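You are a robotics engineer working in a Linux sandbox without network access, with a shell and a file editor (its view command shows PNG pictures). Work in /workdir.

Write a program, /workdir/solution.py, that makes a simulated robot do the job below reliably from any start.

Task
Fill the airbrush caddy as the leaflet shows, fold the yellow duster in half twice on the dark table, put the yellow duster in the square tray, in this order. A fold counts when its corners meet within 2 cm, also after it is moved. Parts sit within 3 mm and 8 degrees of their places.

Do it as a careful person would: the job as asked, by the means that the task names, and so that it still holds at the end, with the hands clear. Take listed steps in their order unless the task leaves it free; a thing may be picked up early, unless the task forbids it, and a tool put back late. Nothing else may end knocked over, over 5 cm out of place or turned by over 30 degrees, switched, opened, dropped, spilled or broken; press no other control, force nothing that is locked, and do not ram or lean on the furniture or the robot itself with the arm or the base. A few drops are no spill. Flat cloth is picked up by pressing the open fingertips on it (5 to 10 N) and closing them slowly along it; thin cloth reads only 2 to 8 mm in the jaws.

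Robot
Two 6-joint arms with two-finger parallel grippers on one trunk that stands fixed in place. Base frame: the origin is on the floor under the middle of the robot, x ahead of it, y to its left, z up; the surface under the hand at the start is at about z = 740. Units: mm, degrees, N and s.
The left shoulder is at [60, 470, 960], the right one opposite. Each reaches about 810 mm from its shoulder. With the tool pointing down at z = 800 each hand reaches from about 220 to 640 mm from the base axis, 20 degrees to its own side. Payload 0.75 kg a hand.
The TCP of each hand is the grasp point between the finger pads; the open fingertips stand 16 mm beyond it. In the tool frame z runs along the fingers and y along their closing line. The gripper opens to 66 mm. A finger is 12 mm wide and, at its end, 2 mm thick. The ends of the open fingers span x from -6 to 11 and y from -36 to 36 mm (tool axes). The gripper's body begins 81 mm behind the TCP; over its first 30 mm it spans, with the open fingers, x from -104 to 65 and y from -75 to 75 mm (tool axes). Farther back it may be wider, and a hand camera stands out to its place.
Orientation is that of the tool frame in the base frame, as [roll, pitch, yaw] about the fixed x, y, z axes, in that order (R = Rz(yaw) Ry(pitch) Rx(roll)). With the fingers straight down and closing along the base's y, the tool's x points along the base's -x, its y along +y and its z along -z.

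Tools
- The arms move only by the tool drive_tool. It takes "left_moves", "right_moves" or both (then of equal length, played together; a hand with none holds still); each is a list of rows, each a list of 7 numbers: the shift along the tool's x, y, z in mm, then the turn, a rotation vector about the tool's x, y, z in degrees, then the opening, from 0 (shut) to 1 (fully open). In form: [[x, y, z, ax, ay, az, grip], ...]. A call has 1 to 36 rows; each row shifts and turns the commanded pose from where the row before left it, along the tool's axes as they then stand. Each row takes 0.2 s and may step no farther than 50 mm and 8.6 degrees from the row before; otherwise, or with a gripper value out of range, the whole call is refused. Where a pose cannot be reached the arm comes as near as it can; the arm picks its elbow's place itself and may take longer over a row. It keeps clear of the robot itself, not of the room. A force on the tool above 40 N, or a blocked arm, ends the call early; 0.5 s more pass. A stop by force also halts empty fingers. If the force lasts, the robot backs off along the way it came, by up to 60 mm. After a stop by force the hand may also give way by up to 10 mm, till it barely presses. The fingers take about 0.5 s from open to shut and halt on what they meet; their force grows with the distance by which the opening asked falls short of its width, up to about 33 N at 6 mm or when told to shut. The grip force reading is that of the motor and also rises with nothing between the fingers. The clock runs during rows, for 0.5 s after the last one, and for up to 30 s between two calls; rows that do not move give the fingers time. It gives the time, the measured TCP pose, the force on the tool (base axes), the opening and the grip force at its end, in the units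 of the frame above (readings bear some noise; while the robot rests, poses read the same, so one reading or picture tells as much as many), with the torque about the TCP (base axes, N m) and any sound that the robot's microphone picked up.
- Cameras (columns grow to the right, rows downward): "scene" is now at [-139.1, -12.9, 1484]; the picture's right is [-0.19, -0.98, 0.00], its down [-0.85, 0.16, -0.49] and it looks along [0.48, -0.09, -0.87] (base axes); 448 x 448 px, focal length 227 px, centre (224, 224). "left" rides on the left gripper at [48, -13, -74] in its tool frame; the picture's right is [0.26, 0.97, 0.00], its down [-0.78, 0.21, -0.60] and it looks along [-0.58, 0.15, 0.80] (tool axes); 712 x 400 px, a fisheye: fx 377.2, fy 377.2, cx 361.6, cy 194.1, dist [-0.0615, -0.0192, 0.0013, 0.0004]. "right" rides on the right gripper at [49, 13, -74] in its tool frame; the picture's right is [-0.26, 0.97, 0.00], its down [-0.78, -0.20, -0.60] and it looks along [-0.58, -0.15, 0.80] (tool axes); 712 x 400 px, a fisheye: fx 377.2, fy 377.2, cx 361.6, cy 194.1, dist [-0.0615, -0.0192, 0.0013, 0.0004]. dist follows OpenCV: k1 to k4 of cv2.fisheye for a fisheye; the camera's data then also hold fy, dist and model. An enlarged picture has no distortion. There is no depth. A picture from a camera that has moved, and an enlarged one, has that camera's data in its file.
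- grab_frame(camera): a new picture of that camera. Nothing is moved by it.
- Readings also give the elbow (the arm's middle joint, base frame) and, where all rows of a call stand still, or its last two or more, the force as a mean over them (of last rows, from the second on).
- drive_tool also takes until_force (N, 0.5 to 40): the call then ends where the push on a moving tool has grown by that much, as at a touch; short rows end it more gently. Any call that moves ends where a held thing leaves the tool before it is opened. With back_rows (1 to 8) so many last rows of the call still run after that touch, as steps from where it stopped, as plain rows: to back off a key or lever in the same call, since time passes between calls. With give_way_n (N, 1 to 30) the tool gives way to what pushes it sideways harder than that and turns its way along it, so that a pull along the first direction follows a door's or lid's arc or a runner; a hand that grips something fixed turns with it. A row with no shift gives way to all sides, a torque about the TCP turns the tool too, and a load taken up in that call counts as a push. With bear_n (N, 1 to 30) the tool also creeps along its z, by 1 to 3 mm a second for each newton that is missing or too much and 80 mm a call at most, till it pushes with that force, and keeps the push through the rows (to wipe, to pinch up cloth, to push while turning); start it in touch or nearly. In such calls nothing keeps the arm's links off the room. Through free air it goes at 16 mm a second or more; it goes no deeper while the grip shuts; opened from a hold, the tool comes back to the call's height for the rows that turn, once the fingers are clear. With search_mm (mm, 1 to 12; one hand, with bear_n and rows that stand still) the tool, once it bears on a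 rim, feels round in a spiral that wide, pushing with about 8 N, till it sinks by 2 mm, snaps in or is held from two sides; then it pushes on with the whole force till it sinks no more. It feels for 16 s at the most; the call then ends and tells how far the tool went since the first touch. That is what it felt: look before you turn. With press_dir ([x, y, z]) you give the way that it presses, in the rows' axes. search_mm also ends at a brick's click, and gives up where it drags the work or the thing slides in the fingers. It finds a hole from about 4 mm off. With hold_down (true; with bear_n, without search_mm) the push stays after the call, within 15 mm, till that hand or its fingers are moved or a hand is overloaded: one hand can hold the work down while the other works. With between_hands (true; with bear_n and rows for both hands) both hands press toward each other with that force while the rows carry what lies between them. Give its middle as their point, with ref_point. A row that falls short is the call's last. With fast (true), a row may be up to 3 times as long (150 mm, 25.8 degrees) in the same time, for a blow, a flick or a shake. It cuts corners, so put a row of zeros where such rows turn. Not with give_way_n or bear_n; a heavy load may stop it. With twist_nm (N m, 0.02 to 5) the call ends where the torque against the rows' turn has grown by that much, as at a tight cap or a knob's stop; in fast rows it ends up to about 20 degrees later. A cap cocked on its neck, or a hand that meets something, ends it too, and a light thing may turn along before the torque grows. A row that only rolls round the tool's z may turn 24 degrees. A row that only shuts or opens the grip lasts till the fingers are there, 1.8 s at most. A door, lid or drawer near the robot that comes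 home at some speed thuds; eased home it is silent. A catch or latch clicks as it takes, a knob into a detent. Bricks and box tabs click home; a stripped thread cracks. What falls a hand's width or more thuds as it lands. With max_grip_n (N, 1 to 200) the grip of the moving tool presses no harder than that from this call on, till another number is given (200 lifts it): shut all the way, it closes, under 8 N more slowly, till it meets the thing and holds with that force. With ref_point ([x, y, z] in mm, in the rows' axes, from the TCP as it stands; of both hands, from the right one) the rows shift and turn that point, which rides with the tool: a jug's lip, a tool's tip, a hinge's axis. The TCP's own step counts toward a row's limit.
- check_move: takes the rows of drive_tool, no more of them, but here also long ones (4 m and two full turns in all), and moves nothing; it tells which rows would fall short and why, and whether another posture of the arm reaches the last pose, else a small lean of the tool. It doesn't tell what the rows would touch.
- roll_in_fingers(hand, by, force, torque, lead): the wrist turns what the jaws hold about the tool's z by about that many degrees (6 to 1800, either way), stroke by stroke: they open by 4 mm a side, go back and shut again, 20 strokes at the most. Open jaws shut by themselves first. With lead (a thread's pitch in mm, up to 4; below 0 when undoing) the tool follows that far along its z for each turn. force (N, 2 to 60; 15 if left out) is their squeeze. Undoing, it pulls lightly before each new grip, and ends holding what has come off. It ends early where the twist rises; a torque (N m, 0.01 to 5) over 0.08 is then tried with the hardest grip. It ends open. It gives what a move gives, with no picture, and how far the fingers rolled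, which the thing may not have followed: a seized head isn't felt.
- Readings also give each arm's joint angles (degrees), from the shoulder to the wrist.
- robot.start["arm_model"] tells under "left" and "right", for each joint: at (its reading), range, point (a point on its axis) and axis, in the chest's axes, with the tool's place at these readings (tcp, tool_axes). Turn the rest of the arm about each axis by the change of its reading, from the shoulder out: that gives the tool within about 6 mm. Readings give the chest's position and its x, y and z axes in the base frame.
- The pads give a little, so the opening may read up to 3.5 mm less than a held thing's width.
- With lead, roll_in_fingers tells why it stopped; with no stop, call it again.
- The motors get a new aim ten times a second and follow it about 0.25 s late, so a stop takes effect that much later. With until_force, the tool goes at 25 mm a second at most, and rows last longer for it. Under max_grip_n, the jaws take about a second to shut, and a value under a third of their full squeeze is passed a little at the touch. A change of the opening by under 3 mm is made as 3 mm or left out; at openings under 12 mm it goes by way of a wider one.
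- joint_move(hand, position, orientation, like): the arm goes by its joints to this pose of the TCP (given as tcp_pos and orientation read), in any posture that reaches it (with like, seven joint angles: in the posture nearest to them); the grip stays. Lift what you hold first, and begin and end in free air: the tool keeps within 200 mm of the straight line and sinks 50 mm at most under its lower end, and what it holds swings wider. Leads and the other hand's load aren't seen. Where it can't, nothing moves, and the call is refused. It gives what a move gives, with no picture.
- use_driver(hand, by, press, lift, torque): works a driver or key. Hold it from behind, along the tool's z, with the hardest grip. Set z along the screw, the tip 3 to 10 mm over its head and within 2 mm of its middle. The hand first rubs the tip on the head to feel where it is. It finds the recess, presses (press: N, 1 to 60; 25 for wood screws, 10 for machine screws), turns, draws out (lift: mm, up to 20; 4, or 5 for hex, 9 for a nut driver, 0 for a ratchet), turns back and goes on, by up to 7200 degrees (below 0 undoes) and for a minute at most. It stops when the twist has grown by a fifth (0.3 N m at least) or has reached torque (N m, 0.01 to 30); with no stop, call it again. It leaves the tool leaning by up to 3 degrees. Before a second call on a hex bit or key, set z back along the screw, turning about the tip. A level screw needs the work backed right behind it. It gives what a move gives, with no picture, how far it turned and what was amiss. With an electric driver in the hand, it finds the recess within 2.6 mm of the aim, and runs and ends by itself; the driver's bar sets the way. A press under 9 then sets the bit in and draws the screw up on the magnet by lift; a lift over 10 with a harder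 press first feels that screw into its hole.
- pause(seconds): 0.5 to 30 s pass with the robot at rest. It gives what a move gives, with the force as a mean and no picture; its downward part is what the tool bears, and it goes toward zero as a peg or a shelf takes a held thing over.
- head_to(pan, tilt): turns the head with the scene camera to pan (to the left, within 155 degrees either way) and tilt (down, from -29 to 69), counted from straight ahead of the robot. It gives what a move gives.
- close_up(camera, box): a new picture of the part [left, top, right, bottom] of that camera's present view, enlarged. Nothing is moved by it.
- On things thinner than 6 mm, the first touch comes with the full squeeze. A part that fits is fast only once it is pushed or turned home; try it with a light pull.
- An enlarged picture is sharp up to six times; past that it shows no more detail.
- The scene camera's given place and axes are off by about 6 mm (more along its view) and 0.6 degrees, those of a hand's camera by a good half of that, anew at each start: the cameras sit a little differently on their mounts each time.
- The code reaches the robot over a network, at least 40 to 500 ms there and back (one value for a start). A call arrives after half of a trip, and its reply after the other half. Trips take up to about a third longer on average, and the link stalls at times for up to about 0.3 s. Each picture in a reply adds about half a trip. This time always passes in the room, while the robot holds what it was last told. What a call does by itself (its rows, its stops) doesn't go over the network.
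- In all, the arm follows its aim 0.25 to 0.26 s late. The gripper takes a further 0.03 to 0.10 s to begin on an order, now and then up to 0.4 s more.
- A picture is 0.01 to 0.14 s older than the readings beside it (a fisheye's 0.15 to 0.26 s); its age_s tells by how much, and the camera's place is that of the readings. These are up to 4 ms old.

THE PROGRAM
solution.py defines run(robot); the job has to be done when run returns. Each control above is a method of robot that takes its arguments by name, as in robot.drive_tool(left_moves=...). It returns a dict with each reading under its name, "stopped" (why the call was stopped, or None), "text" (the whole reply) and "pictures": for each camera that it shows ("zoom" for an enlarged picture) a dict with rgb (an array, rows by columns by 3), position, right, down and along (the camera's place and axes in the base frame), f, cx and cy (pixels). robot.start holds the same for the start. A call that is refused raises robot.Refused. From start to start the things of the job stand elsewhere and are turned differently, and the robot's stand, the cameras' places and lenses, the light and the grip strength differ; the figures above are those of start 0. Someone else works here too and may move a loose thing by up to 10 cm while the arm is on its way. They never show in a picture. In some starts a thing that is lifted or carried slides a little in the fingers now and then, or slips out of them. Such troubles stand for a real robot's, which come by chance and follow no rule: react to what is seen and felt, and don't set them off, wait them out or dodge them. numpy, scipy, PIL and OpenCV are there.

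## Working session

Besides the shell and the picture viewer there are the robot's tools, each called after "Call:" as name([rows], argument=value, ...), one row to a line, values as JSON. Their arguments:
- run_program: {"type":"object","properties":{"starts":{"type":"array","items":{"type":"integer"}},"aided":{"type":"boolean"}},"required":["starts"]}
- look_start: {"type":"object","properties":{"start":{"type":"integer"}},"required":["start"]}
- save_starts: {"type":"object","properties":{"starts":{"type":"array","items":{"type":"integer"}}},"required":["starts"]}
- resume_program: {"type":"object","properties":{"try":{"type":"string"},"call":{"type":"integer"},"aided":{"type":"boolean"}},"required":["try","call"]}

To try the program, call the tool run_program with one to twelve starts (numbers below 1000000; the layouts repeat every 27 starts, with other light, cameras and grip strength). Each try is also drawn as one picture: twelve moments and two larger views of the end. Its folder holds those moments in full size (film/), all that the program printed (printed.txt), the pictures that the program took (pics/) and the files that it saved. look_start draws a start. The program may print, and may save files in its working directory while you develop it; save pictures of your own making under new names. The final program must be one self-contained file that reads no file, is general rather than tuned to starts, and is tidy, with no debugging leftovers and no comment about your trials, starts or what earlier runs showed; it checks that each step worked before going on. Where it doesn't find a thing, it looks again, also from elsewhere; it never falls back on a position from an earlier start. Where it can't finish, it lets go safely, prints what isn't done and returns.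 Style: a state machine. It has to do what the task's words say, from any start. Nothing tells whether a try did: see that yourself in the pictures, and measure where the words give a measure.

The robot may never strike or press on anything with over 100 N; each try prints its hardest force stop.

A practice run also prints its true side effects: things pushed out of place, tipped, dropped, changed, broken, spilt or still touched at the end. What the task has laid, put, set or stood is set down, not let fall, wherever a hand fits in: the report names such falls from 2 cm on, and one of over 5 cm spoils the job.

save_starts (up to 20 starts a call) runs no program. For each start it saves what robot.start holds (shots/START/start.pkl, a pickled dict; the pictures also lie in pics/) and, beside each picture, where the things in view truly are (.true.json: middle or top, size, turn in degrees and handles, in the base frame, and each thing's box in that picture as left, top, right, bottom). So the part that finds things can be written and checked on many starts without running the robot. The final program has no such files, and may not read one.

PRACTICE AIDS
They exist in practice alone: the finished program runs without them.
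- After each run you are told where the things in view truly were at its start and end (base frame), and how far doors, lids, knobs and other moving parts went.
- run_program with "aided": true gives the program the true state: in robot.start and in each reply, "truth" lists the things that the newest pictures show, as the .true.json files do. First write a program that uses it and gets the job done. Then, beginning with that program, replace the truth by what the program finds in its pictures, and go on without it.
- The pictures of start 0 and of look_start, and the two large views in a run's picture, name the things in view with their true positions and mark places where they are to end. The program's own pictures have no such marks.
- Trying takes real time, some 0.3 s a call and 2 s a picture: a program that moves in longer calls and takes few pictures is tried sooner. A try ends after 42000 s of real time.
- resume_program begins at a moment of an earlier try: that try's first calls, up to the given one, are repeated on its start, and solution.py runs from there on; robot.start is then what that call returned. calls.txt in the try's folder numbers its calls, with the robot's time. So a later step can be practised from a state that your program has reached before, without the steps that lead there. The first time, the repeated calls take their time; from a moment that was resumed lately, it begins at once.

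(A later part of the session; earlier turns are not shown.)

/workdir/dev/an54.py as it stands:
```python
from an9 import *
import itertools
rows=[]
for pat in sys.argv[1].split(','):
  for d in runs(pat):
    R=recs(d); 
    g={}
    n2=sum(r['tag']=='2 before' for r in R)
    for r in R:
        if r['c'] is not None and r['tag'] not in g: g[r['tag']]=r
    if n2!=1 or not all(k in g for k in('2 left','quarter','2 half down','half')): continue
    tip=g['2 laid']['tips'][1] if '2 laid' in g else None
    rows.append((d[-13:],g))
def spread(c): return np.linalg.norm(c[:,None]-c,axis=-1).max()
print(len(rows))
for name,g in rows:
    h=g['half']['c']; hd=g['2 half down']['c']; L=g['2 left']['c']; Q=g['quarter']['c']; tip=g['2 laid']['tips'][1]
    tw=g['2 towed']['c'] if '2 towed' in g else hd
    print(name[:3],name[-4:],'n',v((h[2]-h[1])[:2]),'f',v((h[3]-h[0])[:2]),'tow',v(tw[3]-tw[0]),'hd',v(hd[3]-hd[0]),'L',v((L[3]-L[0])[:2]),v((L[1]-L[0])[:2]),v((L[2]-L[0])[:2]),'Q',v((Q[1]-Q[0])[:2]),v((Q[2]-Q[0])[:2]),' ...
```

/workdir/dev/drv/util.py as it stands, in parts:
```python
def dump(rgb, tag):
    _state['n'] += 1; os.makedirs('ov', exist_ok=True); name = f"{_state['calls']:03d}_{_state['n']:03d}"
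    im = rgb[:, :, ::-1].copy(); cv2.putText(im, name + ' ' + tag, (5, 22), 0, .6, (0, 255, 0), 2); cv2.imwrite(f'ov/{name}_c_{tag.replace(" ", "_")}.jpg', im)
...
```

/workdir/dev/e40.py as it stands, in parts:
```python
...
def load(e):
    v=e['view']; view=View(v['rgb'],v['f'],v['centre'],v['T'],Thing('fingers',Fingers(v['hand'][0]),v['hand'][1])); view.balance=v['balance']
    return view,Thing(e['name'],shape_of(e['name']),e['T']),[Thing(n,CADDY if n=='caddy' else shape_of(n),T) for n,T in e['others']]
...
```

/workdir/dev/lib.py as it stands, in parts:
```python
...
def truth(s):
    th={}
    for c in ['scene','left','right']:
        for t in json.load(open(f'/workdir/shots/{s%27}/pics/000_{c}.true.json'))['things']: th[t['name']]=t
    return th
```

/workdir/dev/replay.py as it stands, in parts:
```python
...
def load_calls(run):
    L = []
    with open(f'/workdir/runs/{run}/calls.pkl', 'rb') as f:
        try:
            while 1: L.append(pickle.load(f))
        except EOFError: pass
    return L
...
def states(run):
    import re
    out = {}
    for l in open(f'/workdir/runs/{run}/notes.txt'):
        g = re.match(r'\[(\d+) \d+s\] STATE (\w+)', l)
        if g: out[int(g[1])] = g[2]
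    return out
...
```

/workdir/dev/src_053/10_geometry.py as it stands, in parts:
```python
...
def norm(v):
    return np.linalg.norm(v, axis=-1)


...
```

View /workdir/runs/053_start20828/film.png

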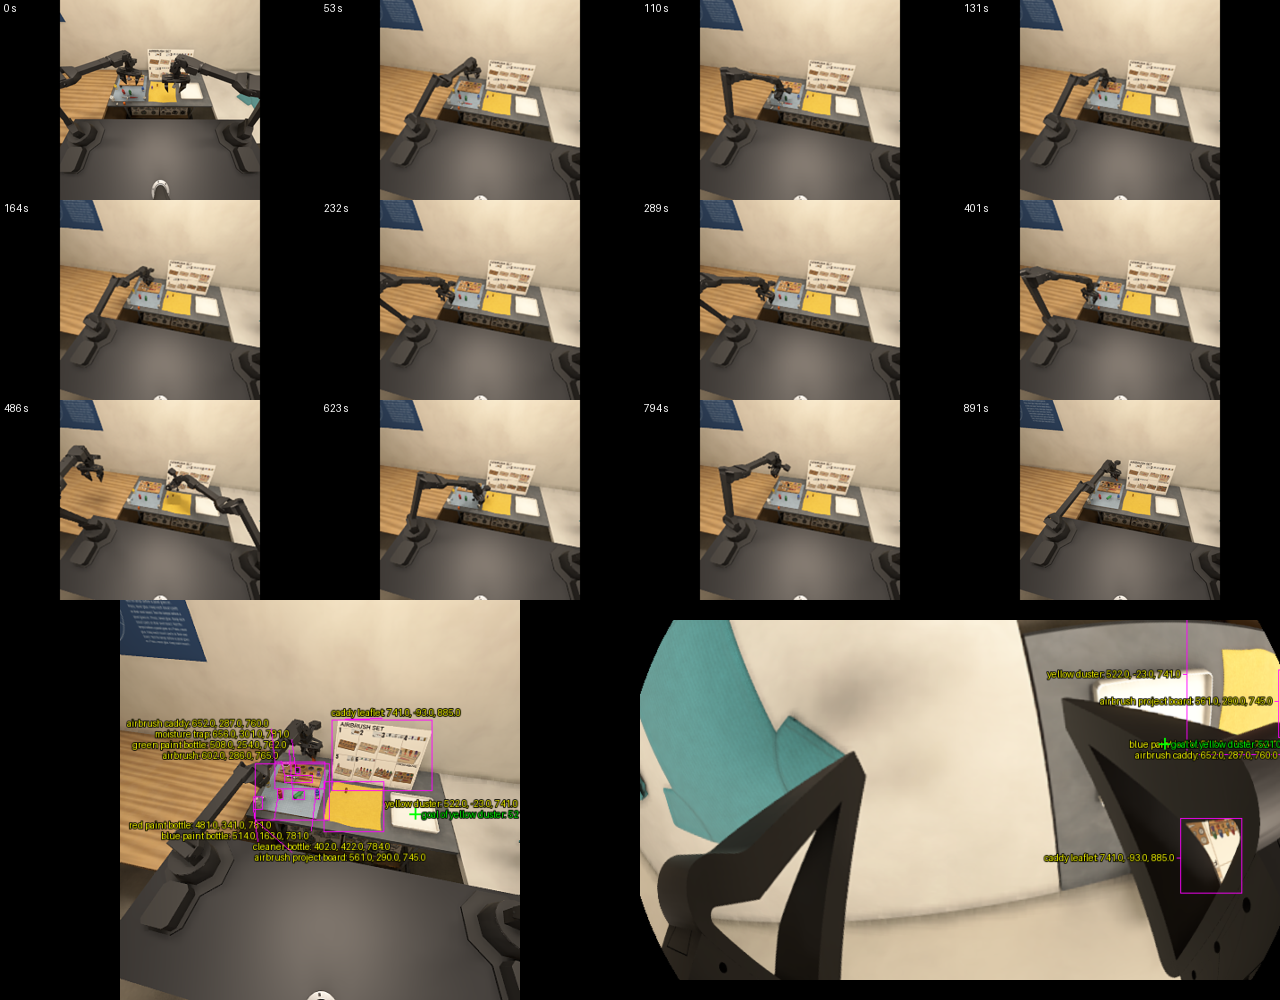

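```bash
cd /workdir/dev; python an54.py 049,050 | cut -c1-200; cat > cl1.py <<'EOF'
import sys,glob,json,cv2,numpy as np
rows=[]
for s in sys.argv[1].split(','):
    d=glob.glob(f'/workdir/runs/*_start{s}')[-1]
    fs=sorted(glob.glob(d+'/pics/*_zoom.json'),key=lambda f:int(f.split('/')[-1].split('_')[0]))
    out=[]
    for f in fs[-45:]:
        j=json.load(open(f)); out.append((int(f.split('/')[-1].split('_')[0]),'H' if j['position'][2]<1300 else 's'))
    print(s,' '.join(f'{n}{k}' for n,k in out))
EOF
python cl1.py 20742,20771,20685,20975
```

```text
24
049 8156 n (7,7) f (-4,15) tow (14,5,0) hd (14,5,0) L (15,5) (9,3) (8,5) Q (5,2) (6,1) tip (39,59) 16 16 14
049 8186 n (9,9) f (-4,18) tow (13,3,0) hd (12,3,0) L (13,4) (2,7) (5,7) Q (3,10) (8,5) tip (43,53) 14 13 13
049 8216 n (10,8) f (-4,17) tow (14,3,0) hd (14,3,0) L (14,1) (4,4) (6,20) Q (4,2) (3,9) tip (41,54) 21 14 21
049 8246 n (9,9) f (-2,21) tow (15,4,0) hd (14,4,0) L (15,1) (-2,8) (2,22) Q (-2,5) (3,20) tip (43,55) 25 22 18
049 8280 n (9,8) f (-4,18) tow (13,6,-1) hd (13,6,0) L (14,4) (-6,5) (0,9) Q (-6,1) (-3,6) tip (48,49) 20 19 17
049 8308 n (8,11) f (-7,15) tow (5,11,-1) hd (6,10,-1) L (7,9) (-11,7) (-4,12) Q (-12,7) (-9,13) tip (41,58) 18 19 20
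049 8337 n (10,5) f (-3,13) tow (13,4,0) hd (13,4,0) L (15,2) (-6,7) (-1,20) Q (-6,4) (0,15) tip (42,55) 24 21 20
049 8369 n (8,9) f (-4,16) tow (14,4,0) hd (14,3,0) L (14,1) (0,10) (5,22) Q (0,8) (5,13) tip (43,53) 23 15 18
049 8375 n (9,8) f (-4,15) tow (12,5,-1) hd (12,5,0) L (13,2) (-3,4) (-1,10) Q (-3,0) (-2,6) tip (43,56) 16 16 16
049 8399 n (8,10) f (-5,16) tow (14,1,1) hd (15,1,1) L (15,0) (0,16) (7,10) Q (-1,4) (2,8) tip (41,55) 22 17 16
049 8443 n (8,6) f (-6,12) tow (12,4,0) hd (12,4,0) L (13,2) (-4,6) (-1,20) Q (-3,3) (-2,7) tip (42,55) 23 16 17
049 8459 n (11,7) f (-4,17) tow (15,3,0) hd (15,3,0) L (15,1) (3,7) (8,10) Q (4,3) (8,5) tip (44,54) 15 15 13
50_ 0346 n (10,5) f (-3,15) tow (12,7,-1) hd (12,7,-1) L (13,5) (2,1) (8,0) Q (2,-2) (8,-5) tip (49,49) 14 14 17
50_ 0375 n (12,5) f (-3,17) tow (2,26,0) hd (2,25,0) L (4,25) (12,1) (23,4) Q (12,1) (29,-10) tip (40,56) 28 42 46
50_ 0406 n (3,10) f (-7,13) tow (12,5,0) hd (12,5,0) L (12,3) (-3,6) (2,20) Q (-3,4) (0,10) tip (47,51) 20 16 14
50_ 0437 n (11,7) f (-3,16) tow (2,12,-1) hd (1,12,-1) L (3,12) (-2,13) (7,4) Q (-2,11) (7,-1) tip (46,49) 13 15 16
50_ 0452 n (8,4) f (-4,13) tow (13,2,0) hd (13,2,0) L (13,1) (3,4) (7,3) Q (1,3) (5,-3) tip (48,50) 13 13 13
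50_ 0476 n (9,9) f (-1,17) tow (12,4,0) hd (13,4,0) L (13,3) (4,0) (7,10) Q (4,0) (5,9) tip (45,46) 13 12 13
50_ 0512 n (8,6) f (-3,15) tow (8,5,-1) hd (8,6,-1) L (9,5) (-3,4) (0,13) Q (-4,6) (0,2) tip (41,45) 14 13 14
50_ 0520 n (10,6) f (-5,16) tow (12,4,0) hd (13,4,0) L (13,2) (3,15) (1,7) Q (2,14) (-1,7) tip (44,49) 20 16 17
50_ 0554 n (10,6) f (-4,15) tow (9,5,-1) hd (10,5,-1) L (11,3) (0,7) (4,13) Q (-2,8) (2,3) tip (45,50) 14 14 14
50_ 0596 n (11,9) f (-5,15) tow (13,5,0) hd (14,5,0) L (15,3) (4,1) (12,12) Q (4,-2) (13,-1) tip (48,45) 17 15 23
50_ 0613 n (8,9) f (-5,15) tow (14,3,0) hd (14,3,0) L (15,1) (4,0) (12,5) Q (4,-3) (10,0) tip (49,44) 15 14 11
50_ 0633 n (14,6) f (-6,16) tow (7,11,-1) hd (7,10,-1) L (10,8) (-6,8) (-2,10) Q (-7,6) (-3,6) tip (44,52) 16 16 16
20742 433s 435s 436s 437s 438s 439s 440s 442H 443H 445H 447H 449H 451H 454H 456H 459H 461H 464H 465H 477s 479H 480H 493s 494s 495s 496s 497s 498s 500H 507s 512s 515H 532s 533s 534s 535s 536s 537s 539H 557s 558s 559s 560s 561s 562s
20771 403H 406s 407s 408s 409s 410s 411s 413H 414H 416H 418H 421H 423H 425H 427H 430H 432H 435H 436H 448s 450H 451H 464s 465s 466s 467s 468s 469s 471H 479s 484s 486H 505s 506s 507s 508s 509s 510s 512H 530s 531s 532s 533s 534s 535s
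20685 729s 730s 732s 733s 734s 735s 736s 737s 739H 748s 755s 756s 757s 758s 759s 760s 762s 763s 764s 765s 766s 767s 769H 777s 782s 784H 801s 802s 803s 804s 805s 806s 808s 809s 810s 811s 812s 813s 815H 833s 834s 835s 836s 837s 838s
20975 352H 363H 372H 375s 376s 377s 378s 379s 380s 382s 383s 384s 385s 386s 387s 389H 391H 395H 396H 407s 410H 411H 422s 423s 424s 425s 426s 427s 429H 438s 443s 445H 462s 463s 464s 465s 466s 467s 469H 487s 488s 489s 490s 491s 492s
```

```bash
cd /workdir/dev; cat > cl2.py <<'EOF'
import sys,glob,json,cv2,numpy as np
def pic(d,n): return cv2.imread(f'{d}/pics/{n:03d}_zoom.png')
def flat(d,n0):
    ims=[pic(d,n0+k) for k in range(6)]; im=np.vstack([np.hstack(ims[:3]),np.hstack(ims[3:])])
    b,g,r=[im[...,k].astype(int) for k in range(3)]; m=((g-b)>70)&(abs(r-g)<60)
    m=cv2.morphologyEx(m.astype('u1'),cv2.MORPH_OPEN,np.ones((15,15),'u1')); c=max(cv2.findContours(m,0,1)[0],key=cv2.contourArea); x,y,w,h=cv2.boundingRect(c)
    s=max(w,h)//2+25; cx,cy=x+w//2,y+h//2; im=cv2.copyMakeBorder(im,200,200,200,200,0); return im[cy-s+200:cy+s+200,cx-s+200:cx+s+200]
rows=[]
for a in sys.argv[1:]:
    s,l=a.split(':'); d=glob.glob(f'/workdir/runs/*_start{s}')[-1]
    rows.append(np.hstack([cv2.resize(flat(d,int(x[:-1])) if x[-1]=='m' else pic(d,int(x)),(300,300),interpolation=cv2.INTER_AREA) for x in l.split(',')]))
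cv2.imwrite('a.png',np.vstack(rows))
EOF
python cl1.py 20945; python cl2.py 20742:493m,500,512,515,532m,557m 20771:464m,471,484,486,505m,530m 20975:422m,429,443,445,462m,487m 20685:762m,769,782,784,801m,833m
```

```text
20945 407s 409s 410s 411s 412s 414s 415s 417H 418H 420H 422H 424H 426H 428H 431H 434H 436H 439H 440H 452s 454H 455H 469s 470s 471s 472s 473s 474s 476H 483s 489s 491H 509s 510s 511s 512s 513s 514s 516H 533s 534s 535s 536s 537s 538s
```

View /workdir/dev/a.png

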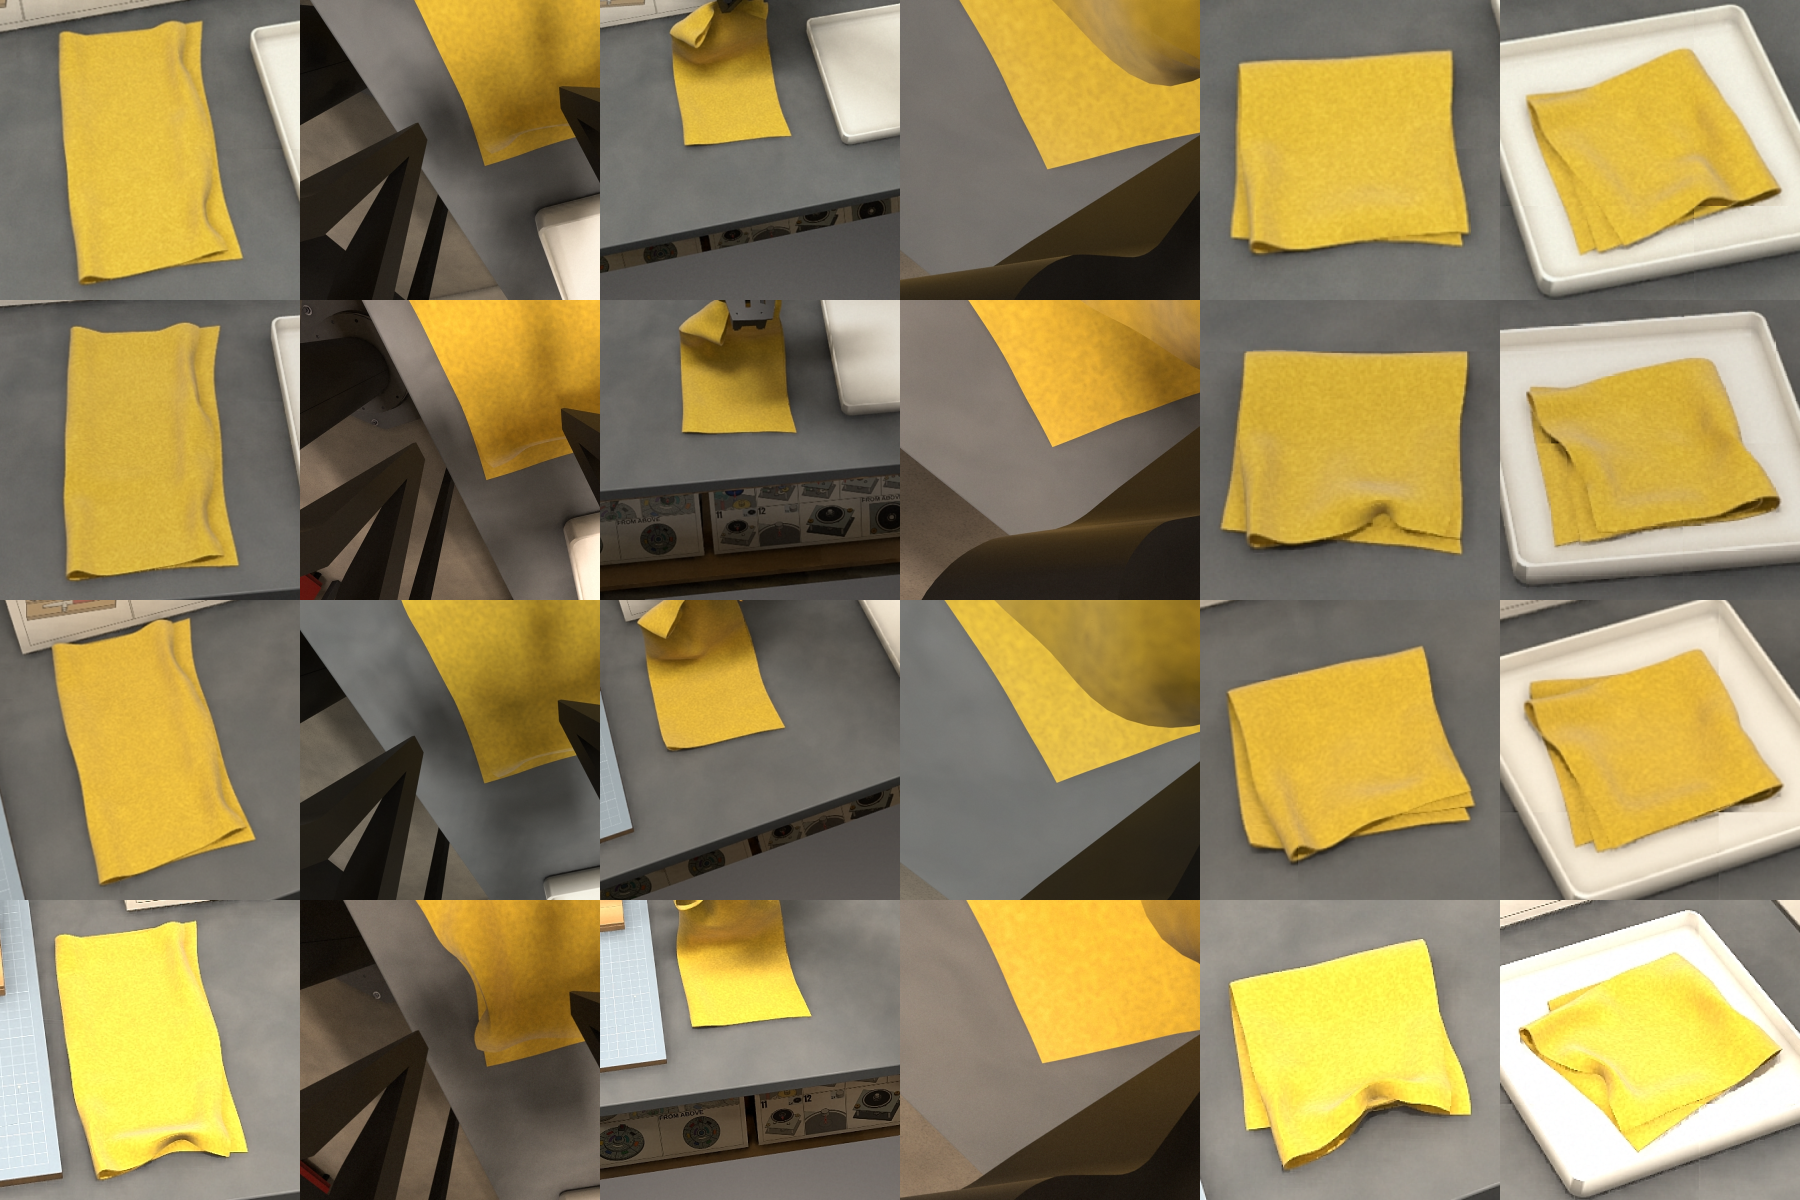

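```bash
cd /workdir/dev; cat > an60.py <<'EOF'
import sys,glob,re,pickle,numpy as np,replay,os
def load(run):
    f=f'cache/st_{run}.pkl'
    if os.path.exists(f): return pickle.load(open(f,'rb'))
    st=replay.states(run); s=[k for k,v in st.items() if v=='stow']
    out=None
    if s:
        calls=replay.load_calls(run); out=[]
        for i in range(s[0],len(calls)):
            c=calls[i]; t=replay.truth(c[2]).get('yellow duster')
            if c[0]=='drive_tool' and t: out.append((i-s[0],np.array(t['own_corners']),np.array(t['centre']),np.array(c[2]['right_tcp_pos']),c[2]['right_opening']))
    pickle.dump(out,open(f,'wb')); return out
def local(c,mid):
    d=(mid-c.mean(0))[:2]; a=np.arctan2(d[1],d[0])-np.pi/4
    R=np.array([[np.cos(a),np.sin(a)],[-np.sin(a),np.cos(a)]]); return (c[:,:2]-c[0,:2])@R.T, np.degrees(a)
if __name__=='__main__':
  for pat in sys.argv[1].split(','):
    for d in sorted(glob.glob(f'/workdir/runs/{pat}_*')):
        o=load(os.path.basename(d))
        if not o: continue
        # phases: first, lifted, three turns, rim, goal, let go
        k=next(i for i,e in enumerate(o) if e[4]<15)
        idx=[0,k+1,k+2,k+3,k+4,k+5,k+6,len(o)-1]
        print(d[-5:],' | '.join('%3.0f %3.0f,%3.0f %3.0f %2.0f'%(local(o[i][1],o[i][2])[0][1,0],*local(o[i][1],o[i][2])[0][2],local(o[i][1],o[i][2])[0][3,0],np.linalg.norm(o[i][1][:,None]-o[i][1],axis=-1).max()) for i in idx if i<len(o)), '%4.0f'%local(o[-1][1],o[-1][2])[1],flush=True)
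EOF
echo "c1x c2x,c2y c3x spread: Q | lifted | t1 | t2 | t3 | rim | goal | end"; time python an60.py 049,050
```

```text
c1x c2x,c2y c3x spread: Q | lifted | t1 | t2 | t3 | rim | goal | end
t8156   5   6,  1  15 16 |   3   6,  2  16 17 |   4   7,  3  16 16 |   4   6,  2  15 15 |   4   7,  1  16 17 |   6   7,  4  12 13 |   5   7,  4  13 14 |   5   8,  4  13 14  -79
t8186   2   8,  6  13 13 |   2   6,  7  13 13 |   4   9,  7  14 14 |   4   8,  6  13 13 |   3   8,  6  12 13 |   3   7,  7   3 12 |   6  11,  9   7 15 |   5   9,  9   7 13  -96
t8216   4   2,  9  14 14 |   8   7, 10  16 16 |   9   8, 10  16 16 |   9   9, 10  15 15 |  10  10, 10  16 16 |   8   6, 17  10 18 |  12  11, 18  14 21 |  12   9, 18  14 21  -91
t8246  -3  -0, 20  14 22 |  -2  -2, 23  17 28 |  -2  -3, 22  17 28 |  -2  -4, 22  17 28 |  -3  -4, 22  18 29 |   0   1, 17  15 18 |   2   2, 17  15 17 |   1   1, 18  14 18  -89
t8280  -6  -4,  5  12 19 |  -7  -4,  8  13 21 |  -7  -4,  8  14 21 |  -7  -4,  8  14 22 |  -7  -4,  8  15 22 |  -3  -1,  8  14 18 |  -4  -1,  8  12 17 |  -3  -0,  8  13 17  -91
t8308 -13 -11, 12   6 19 | -13  -8, 13   6 19 | -12  -8, 14   6 18 | -12  -9, 14   6 19 | -13  -9, 15   6 19 | -13 -11, 17   3 21 | -11 -10, 16   3 19 | -11 -10, 17   3 20  -84
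t8337  -7  -2, 15  15 21 |  -5  -1, 16  13 19 |  -1   3, 15  14 17 |  -1   3, 16  14 17 |  -1   3, 16  14 17 |   1   4, 19  13 20 |   2   4, 19  13 20 |   1   3, 19  13 20  -93
t8369  -1   3, 14  14 15 |  -1   4, 16  15 16 |  -1   3, 16  14 18 |  -0   4, 15  15 17 |  -0   4, 16  14 17 |   0   3, 17  13 19 |  -0   4, 18  13 19 |   1   3, 17  14 18  -92
t8375  -3  -3,  6  13 16 |  -4  -6, 10  15 22 |  -5  -6,  9  15 22 |  -4  -6, 11  15 23 |  -3  -6, 10  15 23 |  -2  -3,  9  12 16 |  -1  -3, 10  13 17 |  -2  -3, 10  12 16  -90
t8399  -1   2,  8  16 17 |  -2   1,  9  16 18 |  -2   2,  8  15 17 |  -2   1,  9  16 18 |  -1   1,  9  16 18 |  -1   1, 10  14 16 |  -1   1, 11  13 15 |  -1   1, 11  14 16  -89
t8443  -3  -3,  7  13 16 |  -4  -3, 10  14 19 |  -4  -2, 10  14 18 |  -4  -2, 10  14 18 |  -4  -3, 10  14 19 |  -2  -0, 12  14 17 |  -2  -1, 11  13 16 |  -2  -1, 11  14 17  -90
t8459   4   7,  6  15 15 |   5   9,  7  16 16 |   5  10,  7  17 17 |   6   9,  6  19 19 |   5   8,  6  20 20 |   4   6, 11   4 13 |   5   7, 10   3 13 |   4   7, 10   3 13  -89
20346   2   8, -5  13 14 |   1   9, -5  12 14 |   1   8, -6  13 15 |   1   5, -6  14 15 |   0   5, -6  14 16 |   1  13,-10  13 18 |   3  17,-11  12 20 |   3  15, -8  13 17  -83
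20375  12  29,-10   5 42 |  13  29, -4   5 37 |  13  28, -4   5 37 |  13  28, -4   5 37 |  13  29, -6   7 37 |  16  31, -7  -2 46 |  16  33, -6  -3 47 |  16  32, -5  -3 46  -86
20406  -4  -2, 10  12 16 |  -2  -2, 10  13 16 |  -3  -2, 10  13 17 |  -3  -2, 10  14 17 |  -4  -3, 10  14 18 |   2   1,  6  12 14 |   1   2,  5  10 14 |   2   2,  6  11 14  -83
20437  -3   7, -0   2 15 |  -3  11,  2   2 16 |  -3  11,  1   2 17 |  -3  11,  0   3 17 |  -2  11, -1   3 17 |  -1  13,  2   1 16 |  -1  14,  3   0 16 |  -1  14,  3   0 16  -95
20452   0   5, -2  13 13 |   1   4, -2  13 13 |   1   5, -2  13 14 |   1   6, -2  14 14 |   1   5, -3  14 14 |   1   6, -1  12 13 |   2   7, -0  12 13 |   1   6, -0  12 13  -87
20476   4   4,  9  12 12 |   4   2, 11  14 15 |   4   2, 11  14 15 |   3   2, 12  14 16 |   4   2, 11  14 15 |   5   3, 11  11 13 |   6   3,  9  10 11 |   6   3, 12  11 13  -79
20512  -5  -0,  2   8 13 |  -5  -3,  4  11 16 |  -5  -3,  4  10 16 |  -6  -4,  3  10 16 |  -5  -3,  4  11 16 |  -8  -4,  3   3 13 |  -7  -4,  2   3 12 |  -8  -6,  2   3 14  -80
20520  -0  -2,  7  12 16 |  -0  -3,  9  14 19 |   1  -3, 10  14 19 |   1  -3, 10  14 19 |   1  -4, 10  14 19 |  -0  -2, 10  13 18 |  -1  -2, 10  12 16 |  -1  -2, 10  13 17  -90
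20554  -3   2,  3  10 14 |  -4   0,  6  11 16 |  -4   1,  6  12 17 |  -4  -0,  5  12 17 |  -4  -0,  4  12 17 |  -5  -1, 10   7 12 |  -4   0,  9   6 10 |  -5  -4, 12   6 14  -78
20596   4  13,  1  14 15 |   5  13,  0  13 14 |   5  12,  1  13 14 |   5   9, -1  13 14 |   5  10, -1  13 14 |   8  17, -8   3 22 |   8  18, -8  -0 25 |   7  16, -6  -0 23  -93
20613   4  10,  2  14 14 |   5   7,  4  16 16 |   6   7,  3  16 16 |   5   8,  4  16 16 |   6   8,  4  17 17 |   3   4,  4   8 14 |   5   7,  4  10 11 |   5   7,  4  10 11  -92
20633  -8  -4,  5   7 16 |  -8  -5,  6   9 18 |  -8  -5,  7   8 17 |  -9  -5,  8   9 19 |  -8  -4,  8  10 18 |  -9  -6, 12   5 16 |  -9  -7, 12   4 15 |  -9  -6, 11   4 16  -79
real	0m6.274s
user	0m1.845s
sys	0m3.605s
```

```bash
cd /workdir/dev; grep -n "allowance=" ../runs/049_start8156/solution.py | cut -c1-170; sed -n '/^class Arm/,/def look/p' ../src/40_arm.py; sed -n '/^def drive/,$p' ../src/40_arm.py
```

```text
2502:    pinch.lay_on(head, corners, length / 2, lead=16, drop=20, allowance=np.array([(Pinch.SIDE, 15, 0), (Pinch.SIDE, 6, 0)]))
2529:    laid = pinch.lay_on(head, corner[None], length / 2, lead=21, drop=16, allowance=np.array([0.5, -2, 0]), peek=8)
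class Arm:
    """One arm. Poses are true tool poses in the world; routes are lists of read joint angles."""
    LOWEST = np.array([-150, -90, 19, -160, 8, -172])
    HIGHEST = np.array([150, 68.5, 165, 160, 122, 172])
    STIFFNESS = 1.4     # N m per degree
    WIDEST, LEAST_STEP = 66.0, 0.025

    def __init__(self, link, name):
        self.link, self.name, self.side = link, name, 1 if name == 'left' else -1
        self.chain = Chain(self.side)
        self.lens = link.robot.start['pictures'][name]
        self.calibration = Calibration(self.chain, inverse(self.read_pose()) @ camera_pose(self.lens))
        self.calibrated, self.knows_duster, self.last_look = False, False, self.q
        # Friction: what each joint reads over its command after moving down (row 0) or up (row 1).
        self.lag = np.array([[0.3, 1.8, 1.1, 0.25, 0.15, 0.35], [-0.3, 0.2, 0.1, -0.25, -0.15, -0.35]])
        self.aim, self.aim_known = self.chain.forward(self.q - self.lag.mean(0)), False
        self.grip, self.held, self.parked = 1.0, None, False
        self.tones = np.float32([5.25, -0.04, 0])

    def read(self, key):
        return self.link.readings[f'{self.name}_{key}']

    def read_pose(self):
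        return pose(Rotation.from_euler('xyz', self.read('orientation'), degrees=True).as_matrix(), self.read('tcp_pos'))

    @property
    def q(self):
        coarse = np.delete(np.array(self.read('joint angles'), float), 2)
        fine = self.chain.joints(self.read_pose())
        return fine if abs(fine - coarse).max() < 2 else coarse

    @property
    def T(self):
        return self.calibration.tool(self.q)

    def uncertainty(self, T):
        """The standard deviation of the tool's place at a pose, in mm."""
        q = self.calibration.joints(T)
        H = self.calibration.sensitivity(lambda state: self.calibration.tool(q, state))[:3]
        return np.sqrt(np.linalg.eigvalsh(H @ self.calibration.doubt @ H.T)[-1])

    @property
    def opening(self):
        return self.read('opening')

    def margin(self, q):
        """Degrees to the nearest limit of each joint."""
        return np.minimum(q - self.LOWEST, self.HIGHEST - q)

    def route(self, poses):
        q = self.calibration.joints(poses)
        if self.margin(q).min() < -1.4 or abs(np.diff(np.vstack([self.q, q]), axis=0)).max() > 60:
            raise Trouble('a pose is out of reach')
        return q

    def aims(self, route, relax):
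        """Commanded poses that lead the joints along a route in spite of their friction.
        With `relax`, joints that have no way to go are commanded so that they stay well stuck."""
        lag, before, out = self.q - self.chain.joints(self.aim), self.q, []
        if relax:
            lag[2:] = self.lag.mean(0)[2:]
        for q in route:
            moving = abs(q - before) > self.LEAST_STEP
            lag = np.where(moving, self.lag[(q > before) * 1, np.arange(6)], lag)
            before = np.where(moving, q, before)
            out.append(self.chain.forward(before - lag))
        return out

    def learn_lag(self, before, route):
        """Update the friction estimate from where a free move ended."""
        lag = self.q - self.chain.joints(self.aim)
        steps = np.diff(np.vstack([before, route]), axis=0)
        for joint, asked in enumerate(steps.T):
            tail = np.cumsum(asked[::-1])
            if abs(tail).max() > self.LEAST_STEP:
                up = int(tail[np.argmax(abs(tail) > self.LEAST_STEP)] > 0)
                change = lag[joint] - self.lag[up, joint]
                self.lag[up, joint] += 0.6 * change
                self.lag[1 - up, joint] += 0.3 * change * (len(route) > 8)
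        middle, half = self.lag.mean(0), np.maximum((self.lag[0] - self.lag[1]) / 2, 0.02)
        self.lag = middle + np.outer((1, -1), half)

    def follow(self, route, opening=None, free=True, **options):
        return drive({self: route}, opening, free, **options)

    def move(self, T, opening=None, pace=0.6, free=True, **options):
        """Go straight to a pose."""
        return self.follow(self.route(straight(self.T, T, pace)), opening, free, **options)

    def miss(self, T, point):
        """How far a point of the tool is from where the pose T would put it."""
        return carry(T, point) - carry(self.T, point)

    def settle(self, T, point=(0, 0, 10), within=0.6, tries=3):
        """Correct the pose until a point of the tool is in its place."""
        if norm(twist_between(self.T, T)[3:]) > 1.5:
            self.move(T, pace=0.3)
        settle({self: carry(T, point)}, point, within, tries)

    def levers(self, q, point):
        """How a point of the tool moves for a degree of each joint."""
        places = [carry(self.calibration.tool(q + step), point) for step in np.vstack([np.zeros(6), np.eye(6) / 10])]
        return 10 * (places[1:] - places[0]).T

    def nudge(self, point, goal):
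        """A short route that takes a point of the tool to a goal; the wrist, which sticks, is left alone."""
        J = self.levers(self.q, point)[:, :3]
        step = np.r_[np.linalg.solve(J.T @ J + 0.3 * np.eye(3), J.T @ (goal - carry(self.T, point))), 0, 0, 0]
        return self.q + step * np.array([[0.5], [1]])

    def shoulder_step(self, point, goal):
        """The step of the two shoulder joints, which alone move smoothly, that takes a point of the tool to the height
        and bearing of a goal; and by how much it then falls short of the goal."""
        step, outward = np.zeros(6), unit((goal - self.chain.shoulder) * (1, 1, 0))
        for _ in range(2):
            *turns, short = np.linalg.solve(np.c_[self.levers(self.q + step, point)[:, :2], outward],
                                            goal - carry(self.calibration.tool(self.q + step), point))
            step[:2] += turns
        return step, short

    def line_up(self, point, goal, height):
        """Hold a point of the tool at a height over a goal, so that the shoulder's lift alone lowers it onto that."""
        for _ in range(7):
            (step, short), J = self.shoulder_step(point, goal), self.levers(self.q, point)
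            note('  line', short, step[0] * norm(J[:, 0]), carry(self.T, point)[2] - goal[2], self.q - self.chain.joints(self.aim))  # dev
            if abs(short) < 0.55 and abs(step[0]) * norm(J[:, 0]) < 0.4:
                return
            fixes = np.array([np.linalg.solve(J[:, [0, 1, joint]], goal - carry(self.T, point) - J @ step) for joint in (2, 3, 4)])
            joint = 2 + np.argmin(abs(fixes[:, 2]) * (3, 1.3, 1))
            away = np.zeros(6)
            if abs(short) >= 0.55:
                step[[0, 1, joint]] += np.clip(fixes[joint - 2], -3, 3)
                # A joint that sticks ends where it should only at the end of a brisk move.
                away[joint] = 1.3 * np.sign(J[2, joint])
            step[1] += height / J[2, 1]
            step[1] *= abs(step[1] * J[2, 1]) > 2
            self.follow(self.q + step + np.outer((1, 1, 0) if away.any() else (0,), away), relax=True)

    def jump(self, q):
        """Go by joint_move, which also tells the commanded pose anew."""
        aim = self.chain.forward(q - self.lag.mean(0))
        reply = self.link.call('joint_move', hand=self.name, position=aim[:3, 3].tolist(),
                               orientation=Rotation.from_matrix(aim[:3, :3]).as_euler('xyz', degrees=True).tolist(),
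                               like=np.insert(q, 2, 0).tolist())
        self.aim, self.aim_known = aim, not reply['stopped']

    def pushing(self, poses, force):
        """A route that asks the soft joints so far beyond poses that the tool pushes with a force on what it touches."""
        route = self.route(np.array(poses))
        return route + force @ self.levers(route[-1], np.zeros(3)) / RAD / 1000 / self.STIFFNESS

    def check_hold(self, width):
        if self.opening < width - 6:
            name, self.held = self.held.name, None
            raise Trouble(f'the {name} has slipped from the fingers')

    def set_opening(self, opening, **options):
        self.follow([self.q], opening, False, **options)

    def look(self, points):
def drive(routes, opening=None, free=True, expect_stop=False, relax=False, **options):
    """Play routes of equal length for one or both arms. `opening` is one width or one for each row."""
    arms = list(routes)
    link, before = arms[0].link, [arm.q for arm in arms]
    aims = [arm.aims(routes[arm], relax) for arm in arms]
    rows = [[] for _ in arms]
    for index, goals in enumerate(zip(*aims)):
        twists = [twist_between(arm.aim, goal) for arm, goal in zip(arms, goals)]
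        pieces = int(max(max(norm(twist[:3]) / 49, norm(twist[3:]) / 8.5) for twist in twists)) + 1
        for arm, twist, moves in zip(arms, twists, rows):
            if opening is not None:
                arm.grip = float(np.clip(np.broadcast_to(opening, len(aims[0]))[index] / arm.WIDEST, 0, 1))
            for _ in range(pieces):
                moves.append([*(twist[:3] @ arm.aim[:3, :3] / pieces), *(twist[3:] @ arm.aim[:3, :3] / pieces), arm.grip])
                arm.aim = twisted(arm.aim, twist / pieces)
    for arm, moves in zip(arms, rows):
        moves.append([0, 0, 0, 0, 0, 0, arm.grip])
        arm.parked = False
    calls = np.array_split(np.array(rows), (len(rows[0]) + 35) // 36, axis=1)
    for call in calls:
        try:
            reply = link.call('drive_tool', **options, **{f'{arm.name}_moves': moves.tolist() for arm, moves in zip(arms, call)})
            short = max(map(float, re.findall(r'short by ([\d.]+) mm', reply['text'])), default=0)
            stopped = reply['stopped'] or (short > 4 and 'a pose was not reached')
        except Trouble as refusal:
            stopped = str(refusal)
        if stopped:
            for arm in arms:
                arm.aim, arm.aim_known = arm.chain.forward(arm.q - arm.lag.mean(0)), False
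            if expect_stop:
                return stopped
            raise Trouble(f'the move was stopped: {stopped}')
    if free:
        for arm, q in zip(arms, before):
            arm.learn_lag(q, routes[arm])
    return None


def settle(goals, point, within, tries, weights=(1, 1, 0.5)):
    """Correct one or both arms until a point of each tool is at its goal."""
    for _ in range(tries):
        routes = {arm: arm.nudge(point, goal) for arm, goal in goals.items()
                  if norm((goal - carry(arm.T, point)) * weights) >= within}
        if routes:
            drive(routes)
```

```bash
cd /workdir/dev; python - <<'EOF'
import glob,json,cv2,numpy as np
d='/workdir/runs/053_start20828'
fs=sorted(glob.glob(d+'/pics/*_zoom.json'),key=lambda f:int(f.split('/')[-1].split('_')[0]))
H=[]
for f in fs:
    j=json.load(open(f)); n=int(f.split('/')[-1].split('_')[0])
    if j['position'][2]<1300: H.append((n,np.round(j['position']),np.round(j['along'],2)))
print(len(H))
for h in H[12:26]+H[-8:]: print(*h)
ims=[cv2.putText(cv2.resize(cv2.imread(f'{d}/pics/{h[0]:03d}_zoom.png'),(260,260)),str(h[0]),(5,20),0,.7,(0,255,0),2) for h in H[12:22]+H[-5:]]
cv2.imwrite('a.png',np.vstack([np.hstack(ims[i:i+5]) for i in (0,5,10)]))
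EOF
tail -22 ../runs/053_start20828/calls.txt | tr '\n' ';'
```

```text
66
56 [484. 371. 886.] [ 0.72  0.09 -0.69]
61 [596. 309. 900.] [ 0.72 -0.04 -0.69]
63 [596. 310. 884.] [ 0.72 -0.05 -0.7 ]
70 [595. 310. 903.] [ 0.73 -0.06 -0.68]
72 [265. 362. 972.] [ 0.65  0.03 -0.76]
76 [340. 398. 893.] [-0.1  -0.24 -0.96]
81 [340. 403. 867.] [-0.12 -0.24 -0.96]
98 [268. 362. 961.] [ 0.62  0.04 -0.78]
116 [268. 363. 963.] [ 0.62  0.05 -0.78]
133 [266. 362. 969.] [ 0.62  0.04 -0.78]
136 [333. 401. 882.] [-0.12 -0.24 -0.96]
153 [313. 356. 930.] [ 0.49  0.07 -0.87]
156 [340. 402. 886.] [-0.11 -0.26 -0.96]
161 [342. 402. 867.] [-0.13 -0.25 -0.96]
340 [660. 208. 926.] [-0.14 -0.29 -0.95]
342 [654. 211. 896.] [-0.17 -0.25 -0.95]
354 [657. 207. 918.] [-0.18 -0.24 -0.95]
357 [321. 383. 888.] [ 0.43 -0.67 -0.6 ]
362 [331. 378. 859.] [ 0.4  -0.69 -0.6 ]
370 [589. 233. 858.] [ 0.78 -0.07 -0.62]
372 [592. 243. 860.] [ 0.76 -0.18 -0.62]
384 [598. 227. 898.] [ 0.84 -0.1  -0.53]
334 859.8 s drive_tool;335 859.9 s close_up;336 862.1 s drive_tool;337 862.2 s close_up;338 864.7 s drive_tool;339 866.1 s drive_tool;340 867.5 s drive_tool;341 868.9 s drive_tool;342 870.3 s drive_tool;343 871.7 s drive_tool;344 873.1 s drive_tool;345 874.7 s drive_tool;346 876.7 s drive_tool;347 880.5 s drive_tool;348 881.7 s drive_tool;349 881.8 s close_up;350 884.2 s drive_tool;351 885.6 s drive_tool;352 887.0 s drive_tool;353 888.4 s drive_tool;354 889.8 s drive_tool;355 891.0 s drive_tool;
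```

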